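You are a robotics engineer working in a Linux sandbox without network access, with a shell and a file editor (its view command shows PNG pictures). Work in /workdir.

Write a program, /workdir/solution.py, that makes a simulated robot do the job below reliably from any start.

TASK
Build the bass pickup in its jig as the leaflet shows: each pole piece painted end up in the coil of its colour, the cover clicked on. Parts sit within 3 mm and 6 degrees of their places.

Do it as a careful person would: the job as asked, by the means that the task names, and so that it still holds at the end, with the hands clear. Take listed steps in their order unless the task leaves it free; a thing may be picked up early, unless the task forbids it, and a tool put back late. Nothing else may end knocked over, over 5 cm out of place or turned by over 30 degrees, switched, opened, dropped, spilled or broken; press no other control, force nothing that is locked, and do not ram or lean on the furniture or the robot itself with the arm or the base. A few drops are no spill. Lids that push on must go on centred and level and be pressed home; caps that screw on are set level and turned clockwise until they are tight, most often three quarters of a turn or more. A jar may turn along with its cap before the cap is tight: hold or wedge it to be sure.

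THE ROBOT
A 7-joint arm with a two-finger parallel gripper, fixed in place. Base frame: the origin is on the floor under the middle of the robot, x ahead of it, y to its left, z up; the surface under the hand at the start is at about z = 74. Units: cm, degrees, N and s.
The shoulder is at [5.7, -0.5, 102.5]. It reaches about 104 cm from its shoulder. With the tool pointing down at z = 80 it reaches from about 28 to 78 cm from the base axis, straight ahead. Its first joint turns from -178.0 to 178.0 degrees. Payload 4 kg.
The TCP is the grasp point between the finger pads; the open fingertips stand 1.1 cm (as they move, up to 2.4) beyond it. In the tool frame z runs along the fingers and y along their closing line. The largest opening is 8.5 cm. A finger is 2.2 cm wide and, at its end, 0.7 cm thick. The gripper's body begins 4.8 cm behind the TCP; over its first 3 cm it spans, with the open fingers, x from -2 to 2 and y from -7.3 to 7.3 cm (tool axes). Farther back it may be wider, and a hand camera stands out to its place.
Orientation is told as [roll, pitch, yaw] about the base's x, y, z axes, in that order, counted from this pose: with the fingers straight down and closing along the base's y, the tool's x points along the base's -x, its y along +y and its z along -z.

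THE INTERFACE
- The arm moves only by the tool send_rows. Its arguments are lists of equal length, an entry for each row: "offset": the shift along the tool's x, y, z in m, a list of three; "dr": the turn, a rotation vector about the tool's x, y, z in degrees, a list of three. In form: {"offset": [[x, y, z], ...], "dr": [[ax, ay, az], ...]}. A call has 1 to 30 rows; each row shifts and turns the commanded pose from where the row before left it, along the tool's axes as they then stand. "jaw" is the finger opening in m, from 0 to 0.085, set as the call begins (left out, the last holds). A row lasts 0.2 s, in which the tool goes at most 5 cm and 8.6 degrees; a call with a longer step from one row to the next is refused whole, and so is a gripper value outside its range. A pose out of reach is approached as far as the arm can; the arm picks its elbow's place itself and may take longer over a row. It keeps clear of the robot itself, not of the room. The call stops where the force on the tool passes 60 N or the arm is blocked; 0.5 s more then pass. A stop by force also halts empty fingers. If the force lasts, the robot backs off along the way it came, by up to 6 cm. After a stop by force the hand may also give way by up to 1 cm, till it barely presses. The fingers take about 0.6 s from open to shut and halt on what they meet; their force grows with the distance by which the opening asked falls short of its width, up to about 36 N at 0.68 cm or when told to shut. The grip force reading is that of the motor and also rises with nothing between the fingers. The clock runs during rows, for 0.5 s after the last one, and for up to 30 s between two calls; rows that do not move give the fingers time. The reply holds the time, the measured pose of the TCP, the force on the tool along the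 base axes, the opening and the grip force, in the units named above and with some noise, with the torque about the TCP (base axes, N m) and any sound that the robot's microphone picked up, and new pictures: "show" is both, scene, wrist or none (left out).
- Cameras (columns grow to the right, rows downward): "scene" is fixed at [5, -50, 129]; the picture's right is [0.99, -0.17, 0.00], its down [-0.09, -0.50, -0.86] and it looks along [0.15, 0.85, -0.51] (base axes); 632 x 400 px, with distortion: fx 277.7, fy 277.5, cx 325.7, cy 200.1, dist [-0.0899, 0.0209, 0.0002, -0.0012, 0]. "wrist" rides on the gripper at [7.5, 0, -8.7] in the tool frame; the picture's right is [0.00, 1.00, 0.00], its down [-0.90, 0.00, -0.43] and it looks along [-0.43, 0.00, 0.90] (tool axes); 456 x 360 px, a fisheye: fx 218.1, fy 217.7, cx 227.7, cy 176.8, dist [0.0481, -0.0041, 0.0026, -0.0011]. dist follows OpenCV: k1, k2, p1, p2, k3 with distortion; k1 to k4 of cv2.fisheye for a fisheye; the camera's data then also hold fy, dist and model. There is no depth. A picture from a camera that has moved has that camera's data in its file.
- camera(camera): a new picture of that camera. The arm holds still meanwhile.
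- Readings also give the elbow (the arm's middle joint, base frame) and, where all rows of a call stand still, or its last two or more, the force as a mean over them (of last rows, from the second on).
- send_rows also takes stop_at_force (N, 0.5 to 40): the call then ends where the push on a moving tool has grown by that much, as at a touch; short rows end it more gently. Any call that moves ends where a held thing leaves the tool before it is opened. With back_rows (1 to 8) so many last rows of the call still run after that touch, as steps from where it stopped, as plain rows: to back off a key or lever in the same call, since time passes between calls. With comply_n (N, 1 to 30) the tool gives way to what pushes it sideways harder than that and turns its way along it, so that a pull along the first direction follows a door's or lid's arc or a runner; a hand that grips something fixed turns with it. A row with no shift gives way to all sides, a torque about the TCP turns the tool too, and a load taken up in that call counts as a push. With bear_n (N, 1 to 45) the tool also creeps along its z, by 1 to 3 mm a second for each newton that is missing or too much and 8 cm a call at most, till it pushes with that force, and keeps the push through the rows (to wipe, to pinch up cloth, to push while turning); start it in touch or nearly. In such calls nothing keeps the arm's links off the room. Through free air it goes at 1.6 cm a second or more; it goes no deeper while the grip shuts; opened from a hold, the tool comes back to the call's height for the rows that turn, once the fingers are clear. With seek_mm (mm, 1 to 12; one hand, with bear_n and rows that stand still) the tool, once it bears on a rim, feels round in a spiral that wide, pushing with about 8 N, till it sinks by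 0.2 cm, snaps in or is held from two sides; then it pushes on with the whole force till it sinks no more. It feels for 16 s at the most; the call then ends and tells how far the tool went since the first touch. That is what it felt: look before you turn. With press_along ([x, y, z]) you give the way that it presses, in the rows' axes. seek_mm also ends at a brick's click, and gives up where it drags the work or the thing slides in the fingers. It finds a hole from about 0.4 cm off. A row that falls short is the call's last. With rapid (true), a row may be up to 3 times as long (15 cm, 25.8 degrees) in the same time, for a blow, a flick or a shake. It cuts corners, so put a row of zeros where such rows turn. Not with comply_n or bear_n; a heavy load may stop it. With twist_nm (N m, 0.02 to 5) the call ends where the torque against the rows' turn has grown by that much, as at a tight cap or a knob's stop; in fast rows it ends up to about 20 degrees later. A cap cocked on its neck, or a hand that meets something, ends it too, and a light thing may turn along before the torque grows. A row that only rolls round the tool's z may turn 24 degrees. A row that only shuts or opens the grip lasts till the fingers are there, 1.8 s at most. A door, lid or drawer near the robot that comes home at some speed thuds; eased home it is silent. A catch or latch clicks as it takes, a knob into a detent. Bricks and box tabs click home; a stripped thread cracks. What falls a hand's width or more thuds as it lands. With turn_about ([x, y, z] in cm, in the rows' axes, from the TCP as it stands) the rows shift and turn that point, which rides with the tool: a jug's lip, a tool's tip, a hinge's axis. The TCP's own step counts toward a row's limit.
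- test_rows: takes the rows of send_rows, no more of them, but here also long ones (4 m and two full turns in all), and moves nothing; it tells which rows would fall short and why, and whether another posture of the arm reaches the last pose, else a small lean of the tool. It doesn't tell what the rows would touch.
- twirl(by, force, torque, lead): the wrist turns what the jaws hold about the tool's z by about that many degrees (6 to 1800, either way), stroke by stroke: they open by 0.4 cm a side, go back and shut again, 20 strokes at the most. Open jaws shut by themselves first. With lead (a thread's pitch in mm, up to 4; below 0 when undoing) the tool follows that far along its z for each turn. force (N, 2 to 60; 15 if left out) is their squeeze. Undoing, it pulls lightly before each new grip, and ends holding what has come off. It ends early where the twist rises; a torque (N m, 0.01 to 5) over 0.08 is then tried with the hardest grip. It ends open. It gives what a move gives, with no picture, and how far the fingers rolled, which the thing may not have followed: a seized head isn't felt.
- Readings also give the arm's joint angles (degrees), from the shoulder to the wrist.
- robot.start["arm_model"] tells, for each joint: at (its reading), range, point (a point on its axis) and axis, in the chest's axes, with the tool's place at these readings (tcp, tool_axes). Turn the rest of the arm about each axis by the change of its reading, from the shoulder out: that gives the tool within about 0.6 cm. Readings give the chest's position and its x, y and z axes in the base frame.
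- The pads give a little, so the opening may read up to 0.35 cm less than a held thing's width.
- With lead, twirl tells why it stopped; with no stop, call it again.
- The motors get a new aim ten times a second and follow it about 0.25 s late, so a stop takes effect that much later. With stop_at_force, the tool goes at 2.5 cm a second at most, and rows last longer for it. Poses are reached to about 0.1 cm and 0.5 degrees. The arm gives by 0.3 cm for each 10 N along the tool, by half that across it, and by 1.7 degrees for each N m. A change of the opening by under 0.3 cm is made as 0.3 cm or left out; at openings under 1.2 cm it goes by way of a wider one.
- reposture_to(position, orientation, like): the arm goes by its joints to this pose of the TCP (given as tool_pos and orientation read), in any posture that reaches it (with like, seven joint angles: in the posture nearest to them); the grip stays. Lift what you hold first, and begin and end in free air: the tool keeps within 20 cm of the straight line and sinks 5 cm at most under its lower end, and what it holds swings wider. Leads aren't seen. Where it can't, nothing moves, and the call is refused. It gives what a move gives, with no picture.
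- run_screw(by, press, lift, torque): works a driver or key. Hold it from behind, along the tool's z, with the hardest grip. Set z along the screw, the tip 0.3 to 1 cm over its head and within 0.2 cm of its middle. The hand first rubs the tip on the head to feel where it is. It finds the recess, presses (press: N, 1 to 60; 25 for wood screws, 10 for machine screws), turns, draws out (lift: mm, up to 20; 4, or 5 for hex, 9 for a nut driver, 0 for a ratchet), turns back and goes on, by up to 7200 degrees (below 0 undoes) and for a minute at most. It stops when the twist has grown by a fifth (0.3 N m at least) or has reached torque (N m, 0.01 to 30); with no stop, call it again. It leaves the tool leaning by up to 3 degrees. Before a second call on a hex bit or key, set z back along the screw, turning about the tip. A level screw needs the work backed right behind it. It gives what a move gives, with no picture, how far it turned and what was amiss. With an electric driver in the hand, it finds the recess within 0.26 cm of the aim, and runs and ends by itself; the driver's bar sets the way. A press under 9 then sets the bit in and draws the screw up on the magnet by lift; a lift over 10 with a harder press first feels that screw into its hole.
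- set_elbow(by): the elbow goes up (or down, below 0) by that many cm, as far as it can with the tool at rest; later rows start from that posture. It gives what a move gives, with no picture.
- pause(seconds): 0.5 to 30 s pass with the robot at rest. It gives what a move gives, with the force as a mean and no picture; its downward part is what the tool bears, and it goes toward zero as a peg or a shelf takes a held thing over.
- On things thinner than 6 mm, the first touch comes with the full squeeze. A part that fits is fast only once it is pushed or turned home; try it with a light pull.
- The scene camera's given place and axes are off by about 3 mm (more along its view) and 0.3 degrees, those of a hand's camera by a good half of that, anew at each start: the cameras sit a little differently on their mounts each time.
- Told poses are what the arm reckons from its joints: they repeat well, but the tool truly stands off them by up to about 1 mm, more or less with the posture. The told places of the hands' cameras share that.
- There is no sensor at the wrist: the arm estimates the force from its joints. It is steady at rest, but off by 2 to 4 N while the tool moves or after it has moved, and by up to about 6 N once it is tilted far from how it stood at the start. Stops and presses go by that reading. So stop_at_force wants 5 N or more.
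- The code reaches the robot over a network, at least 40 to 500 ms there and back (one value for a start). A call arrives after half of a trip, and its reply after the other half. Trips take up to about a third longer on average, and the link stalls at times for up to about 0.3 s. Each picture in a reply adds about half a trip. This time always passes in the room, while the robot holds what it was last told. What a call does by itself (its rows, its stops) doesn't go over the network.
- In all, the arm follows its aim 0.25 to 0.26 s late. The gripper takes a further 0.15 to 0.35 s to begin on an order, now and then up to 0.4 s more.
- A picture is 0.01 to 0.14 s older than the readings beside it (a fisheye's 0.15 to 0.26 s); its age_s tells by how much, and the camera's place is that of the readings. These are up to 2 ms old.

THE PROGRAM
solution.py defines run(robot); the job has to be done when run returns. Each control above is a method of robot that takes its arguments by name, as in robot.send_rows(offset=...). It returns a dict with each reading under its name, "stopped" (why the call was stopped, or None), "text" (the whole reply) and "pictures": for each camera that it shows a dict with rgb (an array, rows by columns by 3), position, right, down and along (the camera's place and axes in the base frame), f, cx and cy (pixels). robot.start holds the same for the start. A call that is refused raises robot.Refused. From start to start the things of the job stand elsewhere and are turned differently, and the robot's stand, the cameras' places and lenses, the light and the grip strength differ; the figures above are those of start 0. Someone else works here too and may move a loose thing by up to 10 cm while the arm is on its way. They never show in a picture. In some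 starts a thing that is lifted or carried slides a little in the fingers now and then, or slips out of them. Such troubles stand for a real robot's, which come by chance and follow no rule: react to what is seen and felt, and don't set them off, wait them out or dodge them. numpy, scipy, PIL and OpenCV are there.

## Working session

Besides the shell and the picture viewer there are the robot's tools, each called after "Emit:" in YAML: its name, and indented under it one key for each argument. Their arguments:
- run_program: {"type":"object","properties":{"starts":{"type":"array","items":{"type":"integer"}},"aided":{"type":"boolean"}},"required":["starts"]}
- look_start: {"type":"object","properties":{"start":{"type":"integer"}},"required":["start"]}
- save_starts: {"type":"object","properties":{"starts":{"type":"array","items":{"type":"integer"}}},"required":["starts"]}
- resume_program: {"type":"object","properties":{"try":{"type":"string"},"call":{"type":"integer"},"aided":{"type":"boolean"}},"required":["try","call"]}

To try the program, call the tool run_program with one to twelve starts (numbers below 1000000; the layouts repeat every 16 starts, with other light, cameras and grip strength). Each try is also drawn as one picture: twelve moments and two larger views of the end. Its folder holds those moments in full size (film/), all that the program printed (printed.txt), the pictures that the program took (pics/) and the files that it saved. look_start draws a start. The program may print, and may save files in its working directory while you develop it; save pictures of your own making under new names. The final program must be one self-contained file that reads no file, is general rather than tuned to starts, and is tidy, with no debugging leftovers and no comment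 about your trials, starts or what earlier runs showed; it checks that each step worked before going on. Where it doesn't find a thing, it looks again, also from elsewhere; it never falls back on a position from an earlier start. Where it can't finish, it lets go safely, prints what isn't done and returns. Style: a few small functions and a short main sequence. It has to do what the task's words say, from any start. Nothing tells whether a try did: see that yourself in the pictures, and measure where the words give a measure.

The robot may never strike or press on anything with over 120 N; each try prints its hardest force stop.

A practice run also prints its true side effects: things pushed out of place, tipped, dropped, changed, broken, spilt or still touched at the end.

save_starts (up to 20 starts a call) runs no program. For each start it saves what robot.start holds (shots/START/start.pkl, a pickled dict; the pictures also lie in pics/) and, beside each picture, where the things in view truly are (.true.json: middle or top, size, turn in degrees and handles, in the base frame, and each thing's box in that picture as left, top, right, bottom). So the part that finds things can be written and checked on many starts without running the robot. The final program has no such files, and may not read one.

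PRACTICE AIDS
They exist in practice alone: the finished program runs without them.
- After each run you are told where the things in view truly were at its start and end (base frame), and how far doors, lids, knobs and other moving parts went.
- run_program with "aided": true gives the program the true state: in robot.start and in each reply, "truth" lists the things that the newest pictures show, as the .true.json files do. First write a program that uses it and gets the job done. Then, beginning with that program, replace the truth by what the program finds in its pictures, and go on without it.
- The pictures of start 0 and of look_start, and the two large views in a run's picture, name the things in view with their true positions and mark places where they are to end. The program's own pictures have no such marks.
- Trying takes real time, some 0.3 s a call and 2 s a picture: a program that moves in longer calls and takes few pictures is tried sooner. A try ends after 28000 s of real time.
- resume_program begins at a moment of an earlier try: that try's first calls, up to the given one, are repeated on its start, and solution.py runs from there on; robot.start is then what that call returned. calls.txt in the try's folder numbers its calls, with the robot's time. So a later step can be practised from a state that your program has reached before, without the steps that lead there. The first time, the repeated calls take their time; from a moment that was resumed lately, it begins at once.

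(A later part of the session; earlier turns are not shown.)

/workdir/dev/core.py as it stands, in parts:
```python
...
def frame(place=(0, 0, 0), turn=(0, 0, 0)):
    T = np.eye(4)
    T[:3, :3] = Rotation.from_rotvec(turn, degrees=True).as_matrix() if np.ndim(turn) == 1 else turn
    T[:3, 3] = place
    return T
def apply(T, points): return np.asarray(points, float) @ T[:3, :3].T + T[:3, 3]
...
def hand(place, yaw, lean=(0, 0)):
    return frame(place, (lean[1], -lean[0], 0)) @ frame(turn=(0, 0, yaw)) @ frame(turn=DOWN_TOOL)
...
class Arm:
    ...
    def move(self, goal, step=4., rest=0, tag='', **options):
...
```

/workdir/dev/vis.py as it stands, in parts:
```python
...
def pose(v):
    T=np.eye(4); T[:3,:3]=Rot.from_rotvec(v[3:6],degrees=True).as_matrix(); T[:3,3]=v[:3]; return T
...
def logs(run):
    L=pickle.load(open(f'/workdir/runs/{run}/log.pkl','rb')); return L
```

```bash
cd /workdir/runs; grep -v "pole piece \[\(58\|64\)\.0" $(ls -d 0*_start7 | tail -1)/printed.txt | sed 's/\[\] {}//' | cut -c1-230
```

```text
1  [61.12, -11.99, 83.98] err [ 0.09 -0.02 -0.02] F [0.0, 1.1, -0.2] w 0.0 29.7 t 3.2 
2  [61.06, -11.98, 80.01] err [ 0.03 -0.01  0.01] F [0.5, 0.6, 0.4] w 0.0 31.0 t 4.2 
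3 plate touch [61.02, -11.96, 79.31] err [-0.01  0.01  0.81] F [0.5, 0.5, 1.0] w 0.0 31.0 t 8.3 ["stopped in row 18: the force on the tool changed by as much as was asked; the commanded pose now lies on the row's line, as far alon
4  [60.98, -12.04, 83.98] err [-0.05 -0.07 -0.02] F [0.7, 0.3, -0.4] w 0.0 30.6 t 9.3 
5  [59.55, -32.52, 83.86] err [ 0.02 -0.05 -0.14] F [0.3, 2.2, 0.4] w 3.4 0.0 t 11.1 
6  [59.48, -32.49, 79.43] err [-0.05 -0.02 -0.07] F [0.0, 1.3, 0.4] w 3.4 0.0 t 12.5 
7  [59.49, -32.51, 77.9] err [-0.04 -0.04 -0.08] F [1.4, 0.9, -0.1] w 3.4 0.0 t 14.3 
8 grip [59.58, -32.53, 77.91] err [ 0.05 -0.06 -0.07] F [1.1, 1.4, -1.3] w 2.08 41.0 t 16.3 
   TRUE blue pickup coil [59.6, -32.5, 75.5] -86.0 1 [74.8, 76.2]
9  [59.54, -32.48, 82.95] err [ 0.01 -0.01 -0.05] F [1.2, 0.6, -1.8] w 2.08 41.0 t 18.6 
   TRUE blue pickup coil [59.5, -32.5, 80.5] -86.0 1 [79.8, 81.3]
10  [62.18, -12.08, 83.04] err [ 0.01 -0.11  0.04] F [0.7, 0.2, -1.6] w 2.08 41.0 t 21.4 
11  [62.17, -12.04, 81.53] err [ 0.   -0.07  0.03] F [1.2, 0.5, 0.7] w 2.08 41.3 t 23.2 
   TRUE blue pickup coil [62.1, -12.0, 79.1] -90.0 1 [78.4, 79.8]
12 insert [62.17, -12.03, 80.69] err [ 0.   -0.06 -0.06] F [0.5, -0.7, 0.5] w 2.08 40.8 t 27.0 
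   TRUE blue pickup coil [62.2, -12.0, 78.3] -90.0 0 [77.6, 79.0]
13 release [62.18, -12.03, 80.7] err [ 0.01 -0.06 -0.05] F [0.6, -0.6, 1.0] w 3.04 0.1 t 28.9 
   TRUE blue pickup coil [62.2, -12.0, 77.6] -90.0 0 [76.9, 78.3]
14  [62.18, -12.01, 81.99] err [ 0.01 -0.04 -0.01] F [1.3, 0.5, -0.7] w 3.04 0.1 t 30.1 
   TRUE blue pickup coil [62.2, -12.0, 77.6] -90.0 0 [76.9, 78.3]
15  [62.18, -12.01, 81.99] err [ 0.01 -0.04 -0.01] F [1.3, 0.5, -0.7] w 0.0 29.2 t 32.3 
16 press1 [62.19, -11.99, 80.71] err [ 0.02 -0.02  0.71] F [1.1, 2.1, 0.5] w 0.0 29.9 t 38.3 ["stopped in row 27: the force on the tool changed by as much as was asked; the commanded pose now lies on the row's line, as far along a
   TRUE blue pickup coil [62.2, -12.0, 77.6] -90.0 0 [76.9, 78.3]
17 press2 [62.23, -11.99, 80.69] err [ 0.06 -0.02  0.89] F [-2.4, 2.7, 14.6] w 0.0 30.8 t 42.0 
   TRUE blue pickup coil [62.2, -12.0, 77.6] -90.0 0 [76.9, 78.3]
18  [62.14, -11.98, 83.9] err [-0.03 -0.01 -0.1 ] F [1.5, 1.5, -1.1] w 0.0 29.9 t 43.1 
19  [62.17, -4.56, 81.92] err [ 0.   -0.09 -0.08] F [2.0, 0.3, 0.0] w 8.53 0.0 t 44.9 
   TRUE blue pickup coil [62.1, -12.0, 77.6] -90.0 0 [76.9, 78.3]
20  [62.2, -11.95, 83.95] err [ 0.03  0.02 -0.05] F [1.8, 1.3, -0.3] w 8.53 0.1 t 45.9 
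21  [53.45, -31.48, 84.0] err [-0.08 -0.01  0.  ] F [0.6, 1.4, -1.0] w 3.44 0.1 t 47.7 
22  [53.48, -31.45, 79.5] err [-0.05  0.02  0.  ] F [2.3, 1.1, -0.4] w 3.44 0.0 t 49.1 
23  [53.48, -31.48, 77.95] err [-0.05 -0.01 -0.03] F [1.3, 1.4, -0.5] w 3.44 0.0 t 50.9 
24 grip [53.49, -31.48, 77.96] err [-0.04 -0.01 -0.02] F [1.2, 1.6, -0.2] w 2.08 40.3 t 52.9 
   TRUE red pickup coil [53.5, -31.5, 75.5] -94.0 0 [74.8, 76.2]
25  [53.53, -31.46, 83.02] err [0.   0.01 0.02] F [-0.1, 2.2, -2.8] w 2.08 40.9 t 55.1 
   TRUE red pickup coil [53.5, -31.5, 80.5] -94.0 0 [79.8, 81.2]
26  [59.84, -11.99, 82.95] err [-0.05 -0.02 -0.05] F [1.0, 1.0, 0.3] w 2.08 40.4 t 58.0 
27  [59.9, -11.98, 81.46] err [ 0.01 -0.01 -0.04] F [1.6, 1.0, -0.8] w 2.08 40.8 t 59.8 
   TRUE red pickup coil [59.9, -12.0, 79.0] -90.0 0 [78.3, 79.7]
28 insert [59.92, -11.98, 80.71] err [ 0.03 -0.01 -0.04] F [0.5, 1.4, 2.7] w 2.08 40.4 t 63.6 
   TRUE red pickup coil [59.9, -12.0, 78.2] -90.0 0 [77.5, 78.9]
29 release [59.9, -12.0, 80.66] err [ 0.01 -0.03 -0.09] F [0.6, 1.3, 1.2] w 3.04 0.0 t 65.6 
   TRUE red pickup coil [59.9, -12.0, 77.6] -90.0 0 [76.9, 78.3]
30  [59.92, -12.0, 81.92] err [ 0.03 -0.03 -0.08] F [1.3, 2.4, 0.3] w 3.04 0.0 t 66.9 
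   TRUE red pickup coil [59.9, -12.0, 77.6] -90.0 0 [76.9, 78.3]
31  [59.92, -12.0, 81.91] err [ 0.03 -0.03 -0.09] F [1.2, 2.4, 0.2] w 0.0 29.7 t 68.9 
32 press1 [59.89, -11.95, 80.71] err [0.   0.02 0.71] F [0.4, 1.1, 0.8] w 0.0 30.8 t 74.8 ["stopped in row 26: the force on the tool changed by as much as was asked; the commanded pose now lies on the row's line, as far along as t
   TRUE red pickup coil [59.9, -12.0, 77.6] -90.0 0 [76.9, 78.3]
33 press2 [59.93, -11.96, 80.7] err [0.04 0.01 0.9 ] F [-4.7, 2.6, 15.5] w 0.0 31.0 t 78.6 
   TRUE red pickup coil [59.9, -12.0, 77.6] -90.0 0 [76.9, 78.3]
34  [59.91, -12.01, 83.93] err [ 0.02 -0.04 -0.07] F [2.1, 0.9, 0.1] w 0.0 29.7 t 79.6 
35  [59.91, -4.5, 81.9] err [ 0.02 -0.03 -0.1 ] F [1.2, 0.6, 0.3] w 8.48 0.0 t 81.4 
   TRUE red pickup coil [59.9, -12.0, 77.6] -90.0 0 [76.9, 78.3]
36  [59.93, -11.93, 83.93] err [ 0.04  0.04 -0.07] F [0.5, 1.6, 0.1] w 8.48 0.0 t 82.4 
37  [58.16, 6.97, 83.98] err [ 0.13 -0.06 -0.02] F [1.1, 0.9, 0.1] w 2.2 0.0 t 85.6 
38  [58.05, 7.01, 79.99] err [ 0.02 -0.02 -0.01] F [0.9, 1.5, 0.0] w 2.16 0.1 t 87.0 
39  [58.16, 7.03, 78.53] err [ 0.13  0.   -0.06] F [0.7, 2.4, 0.1] w 2.16 0.0 t 88.7 
40 grip [58.16, 7.03, 78.54] err [ 0.13  0.   -0.05] F [1.0, 2.4, 0.1] w 0.96 40.9 t 90.7 
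41 lift [58.11, 7.02, 79.9] err [ 0.08 -0.01 -0.1 ] F [1.2, 1.8, -2.0] w 0.96 40.4 t 94.7 
42  [58.14, 7.0, 83.43] err [ 0.11 -0.03 -0.07] F [1.6, 1.1, -0.4] w 0.96 40.5 t 96.5 
43  [62.2, -12.91, 83.37] err [ 0.03  0.02 -0.13] F [1.3, 1.8, 0.2] w 0.96 41.2 t 99.3 
44  [62.24, -12.94, 82.23] err [ 0.07 -0.01 -0.07] F [0.9, 1.6, -0.6] w 0.96 40.4 t 100.9 
   TRUE blue tipped pole piece [62.1, -12.9, 79.6] -90.0 0 [78.5, 80.6]
45 insert [62.22, -12.91, 81.99] err [0.05 0.02 0.54] F [0.7, 2.0, 0.7] w 0.96 40.5 t 103.7 ["stopped in row 11: the force on the tool changed by as much as was asked; the commanded pose now lies on the row's line, as far along as
46 release [62.22, -12.91, 81.99] err [0. 0. 0.] F [0.7, 2.0, 0.1] w 1.8 0.1 t 105.7 
   TRUE blue tipped pole piece [63.8, -12.8, 78.4] -76.0 142 [77.2, 79.6]
47  [62.2, -12.93, 83.02] err [0.03 0.   0.02] F [0.7, 1.2, -0.7] w 1.8 0.1 t 107.0 
48  [62.19, -12.93, 83.01] err [0.02 0.   0.01] F [0.8, 1.2, -0.6] w 0.0 32.5 t 109.0 
50 press1 [62.18, -12.94, 80.69] err [ 0.01 -0.01  0.19] F [0.5, 2.3, 4.2] w 0.0 30.6 t 117.4 
51 press2 [62.18, -12.94, 80.69] err [ 0.01 -0.01  0.19] F [0.4, 2.3, 4.2] w 0.0 31.7 t 118.2 
52  [62.18, -12.92, 83.99] err [ 0.01  0.01 -0.01] F [-0.1, 0.8, 0.0] w 4.96 0.2 t 119.8 
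   TRUE blue tipped pole piece [65.3, -12.8, 77.5] -83.0 117 [76.5, 78.4]
53  [58.06, 11.02, 84.1] err [ 0.03 -0.01  0.1 ] F [1.9, 0.0, -0.5] w 2.16 0.2 t 121.9 
54  [58.01, 11.02, 80.05] err [-0.02 -0.01  0.05] F [1.5, 1.3, -0.4] w 2.16 0.1 t 123.3 
55  [58.06, 10.98, 78.66] err [ 0.03 -0.05  0.07] F [1.4, 1.3, 0.7] w 2.16 0.0 t 124.9 
56 grip [58.05, 10.98, 78.66] err [ 0.02 -0.05  0.07] F [1.3, 1.3, 0.8] w 0.96 40.7 t 127.1 
57 lift [58.05, 11.01, 80.01] err [ 0.02 -0.02  0.01] F [1.0, 1.2, -1.2] w 0.96 41.3 t 131.1 
58  [58.06, 10.98, 83.5] err [ 0.03 -0.05  0.  ] F [1.4, 1.2, -1.4] w 0.96 41.3 t 132.9 
59  [62.03, -11.16, 83.44] err [-0.14 -0.15 -0.06] F [0.5, 0.9, -1.0] w 0.96 40.4 t 135.9 
60  [62.14, -11.11, 82.25] err [-0.03 -0.1  -0.05] F [0.6, 0.2, 1.3] w 0.96 40.3 t 137.5 
   TRUE blue tipped pole piece [62.1, -11.1, 79.5] -90.0 1 [78.4, 80.5]
   TRUE blue tipped pole piece [65.3, -12.8, 77.5] -83.0 117 [76.5, 78.4]
61 insert [62.09, -11.13, 82.14] err [-0.08 -0.12  0.69] F [0.7, 0.2, 1.5] w 0.96 40.6 t 140.6 ["stopped in row 12: the force on the tool changed by as much as was asked; the commanded pose now lies on the row's line, as far along
62 release [62.1, -11.13, 82.14] err [0.01 0.   0.  ] F [1.0, 0.2, 0.9] w 1.8 0.1 t 142.6 
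   TRUE blue tipped pole piece [62.1, -10.9, 79.2] -89.0 14 [78.1, 80.4]
   TRUE blue tipped pole piece [65.3, -12.8, 77.5] -83.0 117 [76.5, 78.4]
63  [62.25, -10.93, 82.99] err [ 0.08  0.08 -0.01] F [1.7, 1.1, 0.6] w 1.8 0.0 t 143.8 
64  [62.22, -11.02, 82.98] err [ 0.05 -0.01 -0.02] F [1.5, 0.7, 0.4] w 0.0 32.5 t 145.8 
65 press1 [62.23, -11.02, 81.62] err [ 0.06 -0.01  1.12] F [1.0, 1.2, 0.8] w 0.0 32.4 t 151.8 ["stopped in row 27: the force on the tool changed by as much as was asked; the commanded pose now lies on the row's line, as far along 
66 press2 [62.22, -11.38, 81.47] err [ 0.05 -0.37  0.97] F [-4.1, -2.3, 17.1] w 0.0 33.1 t 155.8 
67  [62.15, -10.94, 83.87] err [-0.02  0.07 -0.13] F [0.9, 1.9, 0.7] w 4.96 0.1 t 157.4 
   TRUE blue tipped pole piece [62.3, -10.3, 78.8] -6.0 90 [78.2, 79.3]
   TRUE blue tipped pole piece [65.3, -12.8, 77.5] -83.0 117 [76.5, 78.4]
68  [58.0, 3.12, 83.92] err [-0.03  0.09 -0.08] F [1.8, 1.6, 0.2] w 2.16 0.1 t 159.0 
69  [58.04, 3.06, 79.92] err [ 0.01  0.03 -0.08] F [0.3, 0.3, 0.1] w 2.16 0.0 t 160.4 
70  [58.09, 3.07, 78.44] err [ 0.06  0.04 -0.15] F [0.5, 2.0, 0.3] w 2.16 0.0 t 162.0 
71 grip [58.08, 3.06, 78.52] err [ 0.05  0.03 -0.07] F [0.4, 1.9, 0.9] w 0.96 41.1 t 164.0 
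72 lift [58.03, 3.04, 79.86] err [ 0.    0.01 -0.14] F [0.2, 1.6, -0.8] w 0.96 40.8 t 168.0 
73  [58.02, 3.03, 83.36] err [-0.01  0.   -0.14] F [1.5, 0.3, -1.4] w 0.96 41.0 t 169.8 
74  [59.85, -11.03, 83.29] err [-0.04 -0.02 -0.21] F [2.0, 1.0, -0.4] w 0.96 40.9 t 172.1 
75  [59.88, -11.05, 82.14] err [-0.01 -0.04 -0.16] F [0.3, 0.8, -0.4] w 0.96 40.9 t 173.6 
   TRUE red tipped pole piece [59.8, -11.0, 79.5] -90.0 1 [78.4, 80.5]
   TRUE blue tipped pole piece [62.3, -10.3, 78.8] -6.0 90 [78.2, 79.3]
   TRUE blue tipped pole piece [65.3, -12.8, 77.5] -83.0 117 [76.5, 78.4]
76 insert [59.91, -11.05, 81.34] err [ 0.02 -0.04 -0.11] F [0.8, 0.8, 0.9] w 0.96 40.9 t 177.7 
77 release [59.9, -11.04, 81.34] err [ 0.01 -0.03 -0.11] F [0.6, 0.9, 1.1] w 1.8 0.1 t 179.5 
   TRUE red tipped pole piece [59.8, -11.0, 77.9] -90.0 0 [76.9, 79.0]
   TRUE blue tipped pole piece [62.3, -10.3, 78.8] -6.0 90 [78.2, 79.3]
   TRUE blue tipped pole piece [65.3, -12.8, 77.5] -83.0 117 [76.5, 78.4]
78  [59.87, -11.02, 82.82] err [-0.02 -0.01 -0.18] F [0.4, 1.6, -0.7] w 1.8 0.1 t 180.7 
79  [59.87, -11.02, 82.82] err [-0.02 -0.01 -0.18] F [0.4, 1.6, -0.7] w 0.0 32.1 t 182.8 
80 press1 [59.9, -11.04, 81.4] err [ 0.01 -0.03  0.9 ] F [-0.1, 0.6, 0.7] w 0.0 31.0 t 188.6 ["stopped in row 26: the force on the tool changed by as much as was asked; the commanded pose now lies on the row's line, as far along a
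81 press2 [60.0, -10.99, 81.39] err [0.11 0.02 0.89] F [-3.2, 1.0, 14.4] w 0.0 31.3 t 191.8 
82  [59.87, -10.97, 83.98] err [-0.02  0.04 -0.02] F [1.0, 1.0, -0.4] w 5.04 0.0 t 193.4 
   TRUE red tipped pole piece [59.9, -11.0, 77.9] -90.0 0 [76.9, 79.0]
   TRUE blue tipped pole piece [62.3, -10.3, 78.8] -6.0 90 [78.2, 79.3]
   TRUE blue tipped pole piece [65.3, -12.8, 77.5] -83.0 117 [76.5, 78.4]
```

```bash
cd /workdir; cat > dev/showlog.py <<'EOF'
import sys; sys.path.insert(0,'/workdir/dev')
from vis import *
from PIL import ImageDraw
run=sys.argv[1]; idx=[int(i) for i in sys.argv[2].split(',')]
crop=tuple(map(int,sys.argv[3].split(','))) if len(sys.argv)>3 else (0,0,456,360)
sc=float(sys.argv[4]) if len(sys.argv)>4 else 1; cols=int(sys.argv[5]) if len(sys.argv)>5 else 4
L=logs(run); ims=[]
for i in idx:
    a=L[i]['pictures']['wrist']['rgb']; a=(255*(a/255.)**.8).astype(np.uint8)
    im=Image.fromarray(a).crop(crop); im=im.resize((int(im.width*sc),int(im.height*sc)),Image.BICUBIC).rotate(180); ImageDraw.Draw(im).text((3,3),str(i),fill=(255,255,0)); ims.append(im)
w,h=ims[0].size; M=Image.new('RGB',(w*cols,h*((len(ims)+cols-1)//cols)))
for k,im in enumerate(ims): M.paste(im,((k%cols)*w,(k//cols)*h))
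M.save('/tmp/m1.png')
EOF
python3 dev/showlog.py 006_start7 8,11,27,35,40,44,60,62,75,78,67,82 148,50,308,250 2.6 4
```

```text
(no output)
```

View /tmp/m1.png

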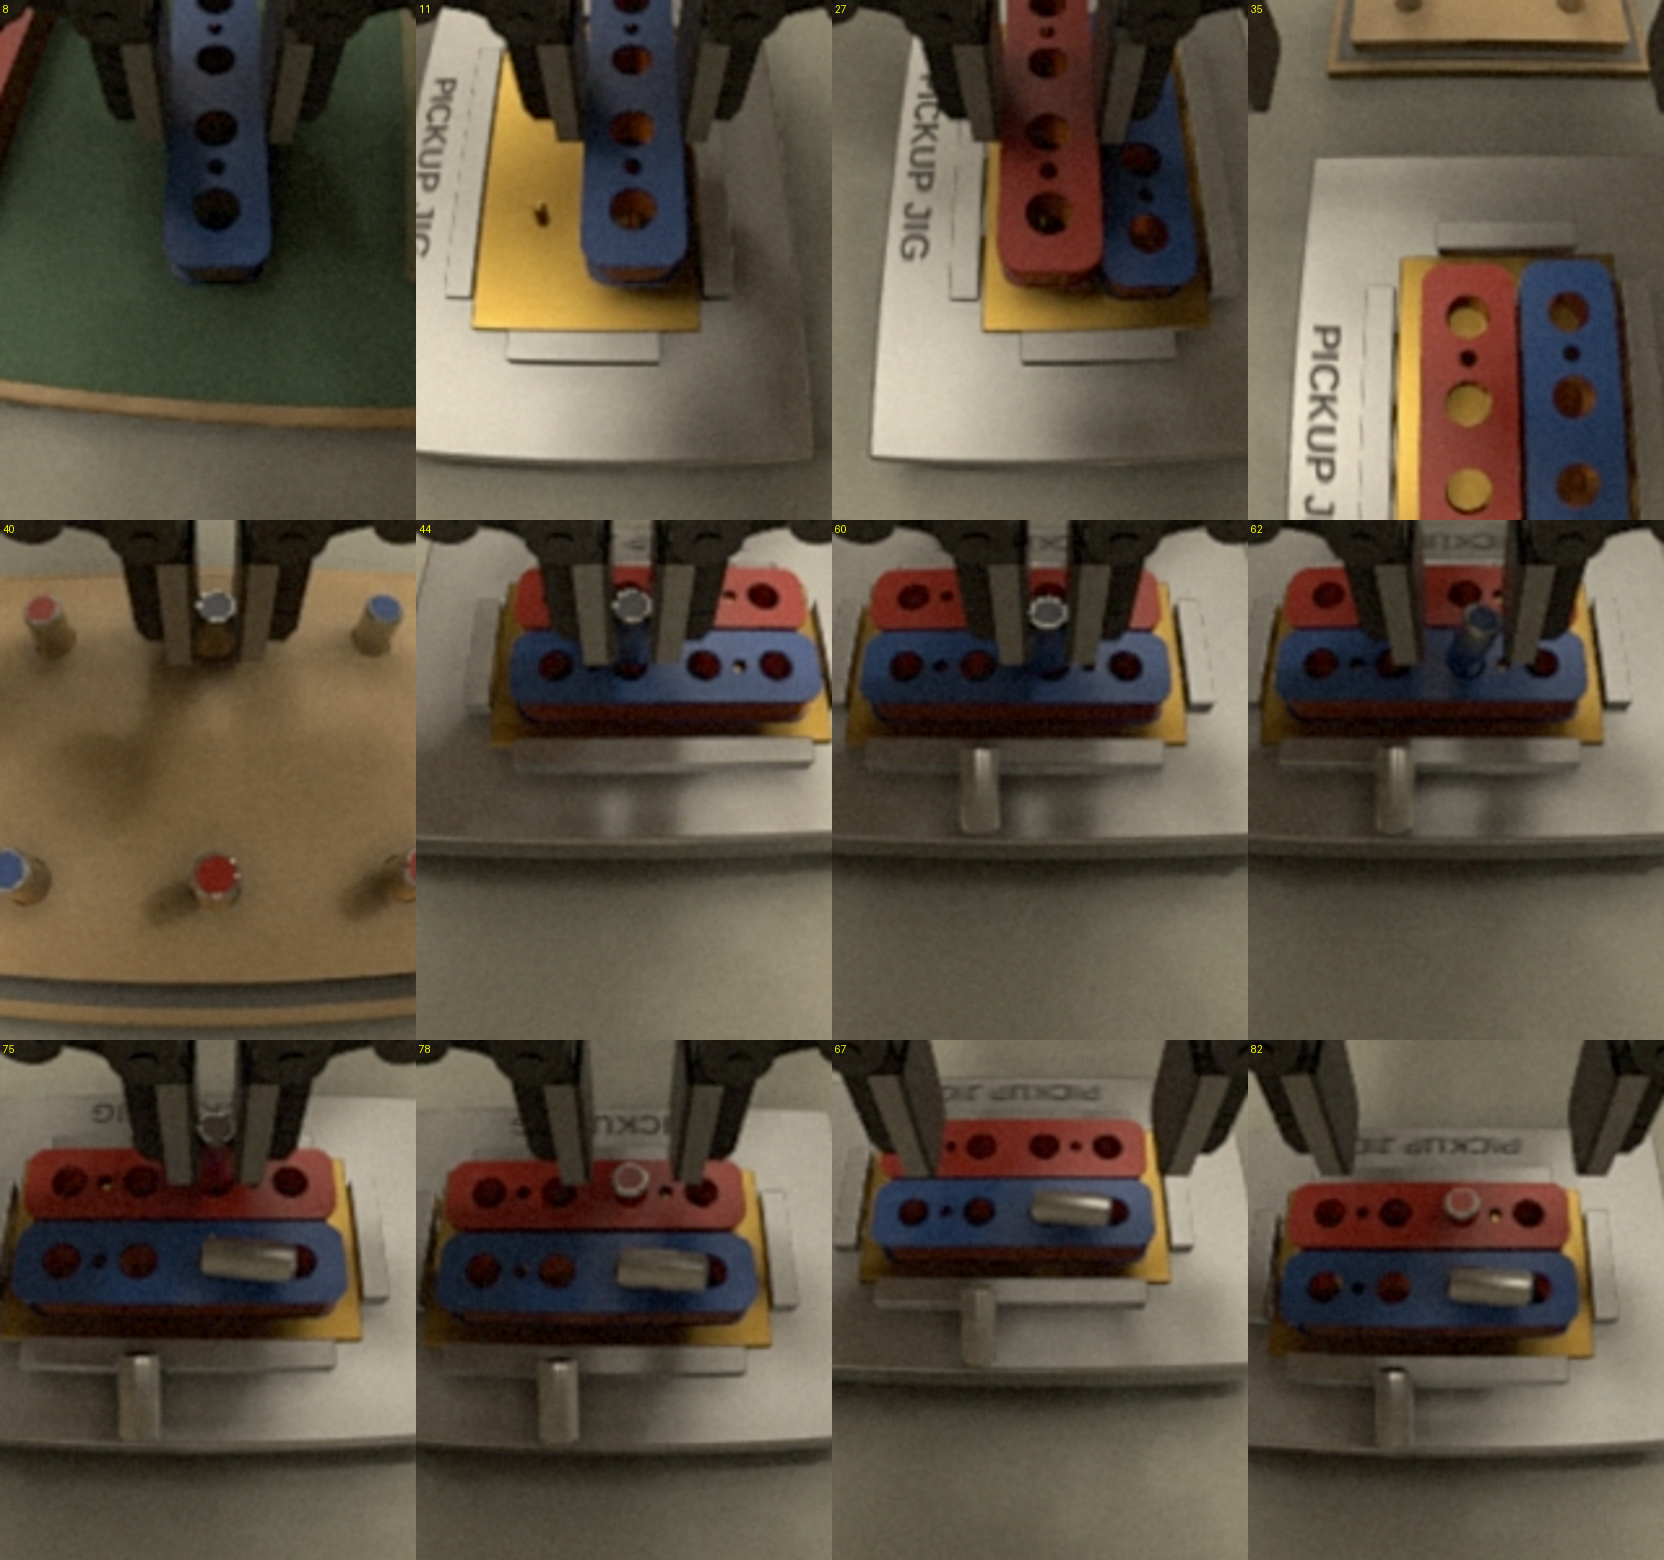

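```bash
cd /workdir; cat dev/core.py > solution.py; cat >> solution.py <<'EOF'
def run(robot):
    a = Arm(robot)
    def T():
        for t in a.reply.get('truth',[]):
            if 'pole p' in t['name'] and t['centre'][1]<-5: print('   TRUE', t['centre'], t['yaw'], t['tilt'], t['foot_top_z'])
    def go(x,y,z,**k): return a.move(hand((x,y,z),180),**k)
    try:
        x0,y0=62.33,-12.93
        for dx,dy,bear,mm in ((0,0,8,4),(.15,0,8,4),(0,.2,8,4),(-.25,-.1,8,4),(.1,-.15,4,3),(-.1,.3,5,5)):
            go(x0+dx,y0+dy,82.4,rest=2,tag='hover %s'%((dx,dy,bear,mm),),show='wrist'); T()
            r=go(x0+dx,y0+dy,81.6,step=.05,stop_at_force=5,tag='down')
            if r['stopped']:
                a.move(a.aim,rest=2,bear_n=bear,seek_mm=mm,tag='seek',show='wrist'); T(); print(a.reply['text'].split('\n')[-1], a.reply['stopped'], a.reply['orientation'])
            p=a.pose[:3,3]
            go(p[0],p[1],82.5,step=.3,tag='up')
    finally:
        pickle.dump(a.log, open('log.pkl','wb'))
EOF
```

```text
(no output)
```

Emit:
resume_program:
  try: "runs/006_start7"
  call: 44
  aided: true

```text
start 7: the program ran to its end; ended at 162 s after 22 calls; force stops 0; side effects: wj pole blue1 is still touched; picture: runs/007_start7/film.png
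truly, at the start (base frame, cm): red pickup coil middle [53.5, -31.5, 75.5], turned -94.0 degrees; blue pickup coil middle [59.5, -32.5, 75.5], turned -86.0 degrees; pickup cover middle [67.0, -32.0, 75.6], turned -95.0 degrees; pickup base plate middle [61.0, -12.0, 77.2], turned -90.0 degrees; pickup jig middle [61.0, -12.0, 75.6], turned -90.0 degrees; pole rack middle [61.0, 9.0, 74.7], turned -90.0 degrees; coil board middle [61.0, -32.0, 74.4], turned -90.0 degrees
truly, at the end (base frame, cm): red pickup coil middle [59.9, -12.0, 77.6], turned -90.0 degrees; red tipped pole piece middle [58.0, 15.0, 75.8], turned -90.0 degrees; red tipped pole piece middle [58.0, 3.0, 75.8], turned -90.0 degrees; red tipped pole piece middle [64.0, 11.0, 75.8], turned -90.0 degrees; red tipped pole piece middle [64.0, 7.0, 75.8], turned -90.0 degrees; blue pickup coil middle [62.1, -11.9, 77.6], turned -89.0 degrees; blue tipped pole piece middle [58.0, 11.0, 75.8], turned -90.0 degrees; blue tipped pole piece middle [62.1, -12.9, 79.9], turned -89.0 degrees; blue tipped pole piece middle [64.0, 15.0, 75.8], turned -90.0 degrees; blue tipped pole piece middle [64.0, 3.0, 75.8], turned -90.0 degrees; pickup cover middle [67.0, -32.0, 75.6], turned -95.0 degrees; pickup base plate middle [61.0, -12.0, 77.2], turned -90.0 degrees; pickup jig middle [61.0, -12.0, 75.6], turned -90.0 degrees; coil board middle [61.0, -32.0, 74.4], turned -90.0 degrees; pickup leaflet middle [84.8, -19.6, 87.3], turned -87.0 degrees; pole rack middle [61.0, 9.0, 74.7], turned -90.0 degrees
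 [62.09, -13.01, 82.33] err [ 0.01  0.02 -0.07] F [0.7, 1.9, -1.0] w 0.96 40.5 t 131.2 [] {}
   TRUE [62.0, -13.0, 79.7] -89.0 2 [78.6, 80.8]
13 down [62.1, -13.01, 81.47] err [ 0.02  0.02 -0.13] F [0.4, 0.8, 0.8] w 0.96 40.2 t 135.2 [] {}
14 up [62.21, -13.03, 82.46] err [ 0.11 -0.02 -0.04] F [0.7, 1.4, -0.2] w 0.96 40.9 t 136.6 [] {}
15 hover (0.1, -0.15, 4, 3) [62.49, -13.07, 82.31] err [ 0.06  0.01 -0.09] F [-0.1, 1.6, -0.6] w 0.96 40.6 t 137.8 [] {}
   TRUE [62.4, -13.1, 79.6] -89.0 2 [78.6, 80.7]
16 down [62.5, -13.07, 82.01] err [0.07 0.01 0.41] F [1.6, 1.4, 0.6] w 0.96 40.8 t 141.2 ["stopped in row 13: the force on the tool changed by as much as was asked; the commanded pose now lies on the row's line, as far along as the tool got"] {}
17 seek [62.31, -12.92, 80.71] err [-0.19  0.15 -1.3 ] F [1.1, 0.3, 1.1] w 0.96 40.9 t 147.7 ['the tool went since the first touch: [-0.22, 0.16, -1.26]', 'stopped in row 3: it sank and bears again, or is held from two sides; the commanded pose is now the measured one'] {}
   TRUE [62.2, -12.9, 78.1] -89.0 2 [77.0, 79.2]
stopped in row 3: it sank and bears again, or is held from two sides; the commanded pose is now the measured one stopped in row 3: it sank and bears again, or is held from two sides; the commanded pose is now the measured one [0.0, -0.1, -179.8]
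18 up [62.32, -12.94, 82.55] err [ 0.01 -0.02  0.05] F [1.2, 2.4, -0.4] w 0.96 40.7 t 149.5 [] {}
19 hover (-0.1, 0.3, 5, 5) [62.29, -12.62, 82.43] err [0.06 0.01 0.03] F [1.4, 2.0, 0.1] w 0.96 40.8 t 150.7 [] {}
   TRUE [62.2, -12.6, 79.8] -89.0 2 [78.7, 80.8]
20 down [62.23, -12.61, 82.02] err [0.   0.02 0.42] F [1.5, 1.4, 1.0] w 0.96 41.3 t 154.5 ["stopped in row 15: the force on the tool changed by as much as was asked; the commanded pose now lies on the row's line, as far along as the tool got"] {}
21 seek [62.23, -12.86, 80.72] err [ 0.   -0.25 -1.3 ] F [1.1, 0.8, 1.5] w 0.96 40.6 t 160.0 ['the tool went since the first touch: [-0.03, -0.26, -1.28]', 'stopped in row 3: it sank and bears again, or is held from two sides; the commanded pose is now the measured one'] {}
   TRUE [62.1, -12.9, 78.1] -89.0 2 [77.0, 79.2]
stopped in row 3: it sank and bears again, or is held from two sides; the commanded pose is now the measured one stopped in row 3: it sank and bears again, or is held from two sides; the commanded pose is now the measured one [0.1, -0.1, -179.9]
22 up [62.24, -12.88, 82.57] err [ 0.01 -0.02  0.07] F [0.8, 1.1, -0.3] w 0.96 41.0 t 161.8 [] {}
```

```bash
cd /workdir/runs; cat $(ls -d 0*_start7* | tail -1)/printed.txt | sed 's/\[\] {}//' | cut -c1-330
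```

```text
1 hover (0, 0, 8, 4) [62.23, -12.91, 82.38] err [-0.1   0.02 -0.02] F [0.7, 1.5, -1.3] w 0.96 40.7 t 102.1 
   TRUE [62.1, -12.9, 79.7] -90.0 0 [78.7, 80.8]
2 down [62.28, -12.92, 81.54] err [-0.05  0.01 -0.06] F [1.2, 0.4, 0.4] w 0.96 40.8 t 106.2 
3 up [62.28, -12.91, 82.42] err [ 0.    0.01 -0.08] F [0.9, 1.2, -0.8] w 0.96 41.1 t 107.5 
4 hover (0.15, 0, 8, 4) [62.41, -12.93, 82.33] err [-0.07  0.   -0.07] F [0.5, 0.9, -0.2] w 0.96 40.9 t 108.7 
   TRUE [62.3, -12.9, 79.7] -90.0 0 [78.6, 80.7]
5 down [62.44, -12.94, 82.02] err [-0.04 -0.01  0.42] F [1.6, 1.3, 0.8] w 0.96 40.8 t 112.0 ["stopped in row 13: the force on the tool changed by as much as was asked; the commanded pose now lies on the row's line, as far along as the tool got"] {}
6 seek [62.16, -12.92, 80.75] err [-0.28  0.02 -1.27] F [0.8, 1.0, 0.4] w 0.96 41.3 t 116.2 ['the tool went since the first touch: [-0.33, 0.02, -1.28]', 'stopped in row 3: it sank and bears again, or is held from two sides; the commanded pose is now the measured one'] {}
   TRUE [62.0, -12.9, 78.1] -90.0 2 [77.0, 79.1]
stopped in row 3: it sank and bears again, or is held from two sides; the commanded pose is now the measured one stopped in row 3: it sank and bears again, or is held from two sides; the commanded pose is now the measured one [0.1, 0.1, 179.7]
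7 up [62.2, -12.95, 82.48] err [ 0.04 -0.03 -0.02] F [0.9, 0.3, -1.2] w 0.96 40.8 t 118.0 
8 hover (0, 0.2, 8, 4) [62.3, -12.75, 82.32] err [-0.03 -0.02 -0.08] F [1.4, 0.2, -0.1] w 0.96 40.6 t 119.2 
   TRUE [62.2, -12.8, 79.7] -90.0 2 [78.6, 80.7]
9 down [62.3, -12.73, 82.02] err [-0.03  0.    0.42] F [1.7, -0.1, 0.7] w 0.96 41.0 t 122.7 ["stopped in row 14: the force on the tool changed by as much as was asked; the commanded pose now lies on the row's line, as far along as the tool got"] {}
10 seek [62.11, -13.0, 80.73] err [-0.19 -0.27 -1.29] F [2.4, 1.3, 0.4] w 0.96 40.6 t 128.2 ['the tool went since the first touch: [-0.3, -0.24, -1.27]', 'stopped in row 3: it sank and bears again, or is held from two sides; the commanded pose is now the measured one'] {}
   TRUE [62.0, -13.0, 78.1] -89.0 3 [77.0, 79.2]
stopped in row 3: it sank and bears again, or is held from two sides; the commanded pose is now the measured one stopped in row 3: it sank and bears again, or is held from two sides; the commanded pose is now the measured one [0.1, 0.4, -179.8]
11 up [62.11, -13.02, 82.44] err [ 0.   -0.02 -0.06] F [1.3, 2.0, -1.8] w 0.96 41.1 t 130.0 
12 hover (-0.25, -0.1, 8, 4) [62.09, -13.01, 82.33] err [ 0.01  0.02 -0.07] F [0.7, 1.9, -1.0] w 0.96 40.5 t 131.2 
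   TRUE [62.0, -13.0, 79.7] -89.0 2 [78.6, 80.8]
13 down [62.1, -13.01, 81.47] err [ 0.02  0.02 -0.13] F [0.4, 0.8, 0.8] w 0.96 40.2 t 135.2 
14 up [62.21, -13.03, 82.46] err [ 0.11 -0.02 -0.04] F [0.7, 1.4, -0.2] w 0.96 40.9 t 136.6 
15 hover (0.1, -0.15, 4, 3) [62.49, -13.07, 82.31] err [ 0.06  0.01 -0.09] F [-0.1, 1.6, -0.6] w 0.96 40.6 t 137.8 
   TRUE [62.4, -13.1, 79.6] -89.0 2 [78.6, 80.7]
16 down [62.5, -13.07, 82.01] err [0.07 0.01 0.41] F [1.6, 1.4, 0.6] w 0.96 40.8 t 141.2 ["stopped in row 13: the force on the tool changed by as much as was asked; the commanded pose now lies on the row's line, as far along as the tool got"] {}
17 seek [62.31, -12.92, 80.71] err [-0.19  0.15 -1.3 ] F [1.1, 0.3, 1.1] w 0.96 40.9 t 147.7 ['the tool went since the first touch: [-0.22, 0.16, -1.26]', 'stopped in row 3: it sank and bears again, or is held from two sides; the commanded pose is now the measured one'] {}
   TRUE [62.2, -12.9, 78.1] -89.0 2 [77.0, 79.2]
stopped in row 3: it sank and bears again, or is held from two sides; the commanded pose is now the measured one stopped in row 3: it sank and bears again, or is held from two sides; the commanded pose is now the measured one [0.0, -0.1, -179.8]
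18 up [62.32, -12.94, 82.55] err [ 0.01 -0.02  0.05] F [1.2, 2.4, -0.4] w 0.96 40.7 t 149.5 
19 hover (-0.1, 0.3, 5, 5) [62.29, -12.62, 82.43] err [0.06 0.01 0.03] F [1.4, 2.0, 0.1] w 0.96 40.8 t 150.7 
   TRUE [62.2, -12.6, 79.8] -89.0 2 [78.7, 80.8]
20 down [62.23, -12.61, 82.02] err [0.   0.02 0.42] F [1.5, 1.4, 1.0] w 0.96 41.3 t 154.5 ["stopped in row 15: the force on the tool changed by as much as was asked; the commanded pose now lies on the row's line, as far along as the tool got"] {}
21 seek [62.23, -12.86, 80.72] err [ 0.   -0.25 -1.3 ] F [1.1, 0.8, 1.5] w 0.96 40.6 t 160.0 ['the tool went since the first touch: [-0.03, -0.26, -1.28]', 'stopped in row 3: it sank and bears again, or is held from two sides; the commanded pose is now the measured one'] {}
   TRUE [62.1, -12.9, 78.1] -89.0 2 [77.0, 79.2]
stopped in row 3: it sank and bears again, or is held from two sides; the commanded pose is now the measured one stopped in row 3: it sank and bears again, or is held from two sides; the commanded pose is now the measured one [0.1, -0.1, -179.9]
22 up [62.24, -12.88, 82.57] err [ 0.01 -0.02  0.07] F [0.8, 1.1, -0.3] w 0.96 41.0 t 161.8 
```

```bash
cd /workdir; cat dev/core.py > solution.py; cat >> solution.py <<'EOF'
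SH=np.array([6,0,102.48])
def reachable(T): return np.linalg.norm(apply(T,(0,0,-30.95))-SH)<72.3
def facing(point, spot, yaw=180., lean=0.):
    out=(point-SH)[:2]; out=out/np.linalg.norm(out)
    for l in np.arange(lean,46,2):
        T=hand(point,yaw,out*l)@frame(-np.array(spot,float))
        if reachable(T): break
    return T
def run(robot):
    import io,contextlib
    a = Arm(robot); tr={}
    def see(T,tag):
        with contextlib.redirect_stdout(io.StringIO()): r=a.move(T,rest=2,show='wrist')
        r['tag']=tag
        if r['stopped']: print(tag,r['stopped'])
        for t in r['truth']:
            if 'pole p' not in t['name']: tr[t['name']]=t
    try:
        for y in (0,25,-25): see(hand((57,y,94),180,(20,0)),'survey')
        for n in ('blue pickup coil','red pickup coil','pickup cover'):
            t=tr[n]; c=np.array(t['centre'])+[0,0,t['size'][2]/2]; y=np.radians(t['yaw']); ac=np.array([-np.sin(y),np.cos(y),0])
            for s in (-4,4): see(facing(c+s*ac,(5,0,7)),n)
        c=np.array(tr['pickup base plate']['centre']); c[2]=76.9
        see(facing(c,(6.5,0,5.5),90),'plate'); see(facing(c,(6.5,0,5.5),180),'plate')
        c=np.array(tr['pole rack']['centre']); c[2]=76.9
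        for yaw,x in ((90,1.5),(90,7.5),(270,7.5),(270,1.5),(180,4)): see(facing(c,(x,0,6),yaw),'rack')
    finally:
        pickle.dump(a.log, open('log.pkl','wb'))
EOF
```

```text
(no output)
```

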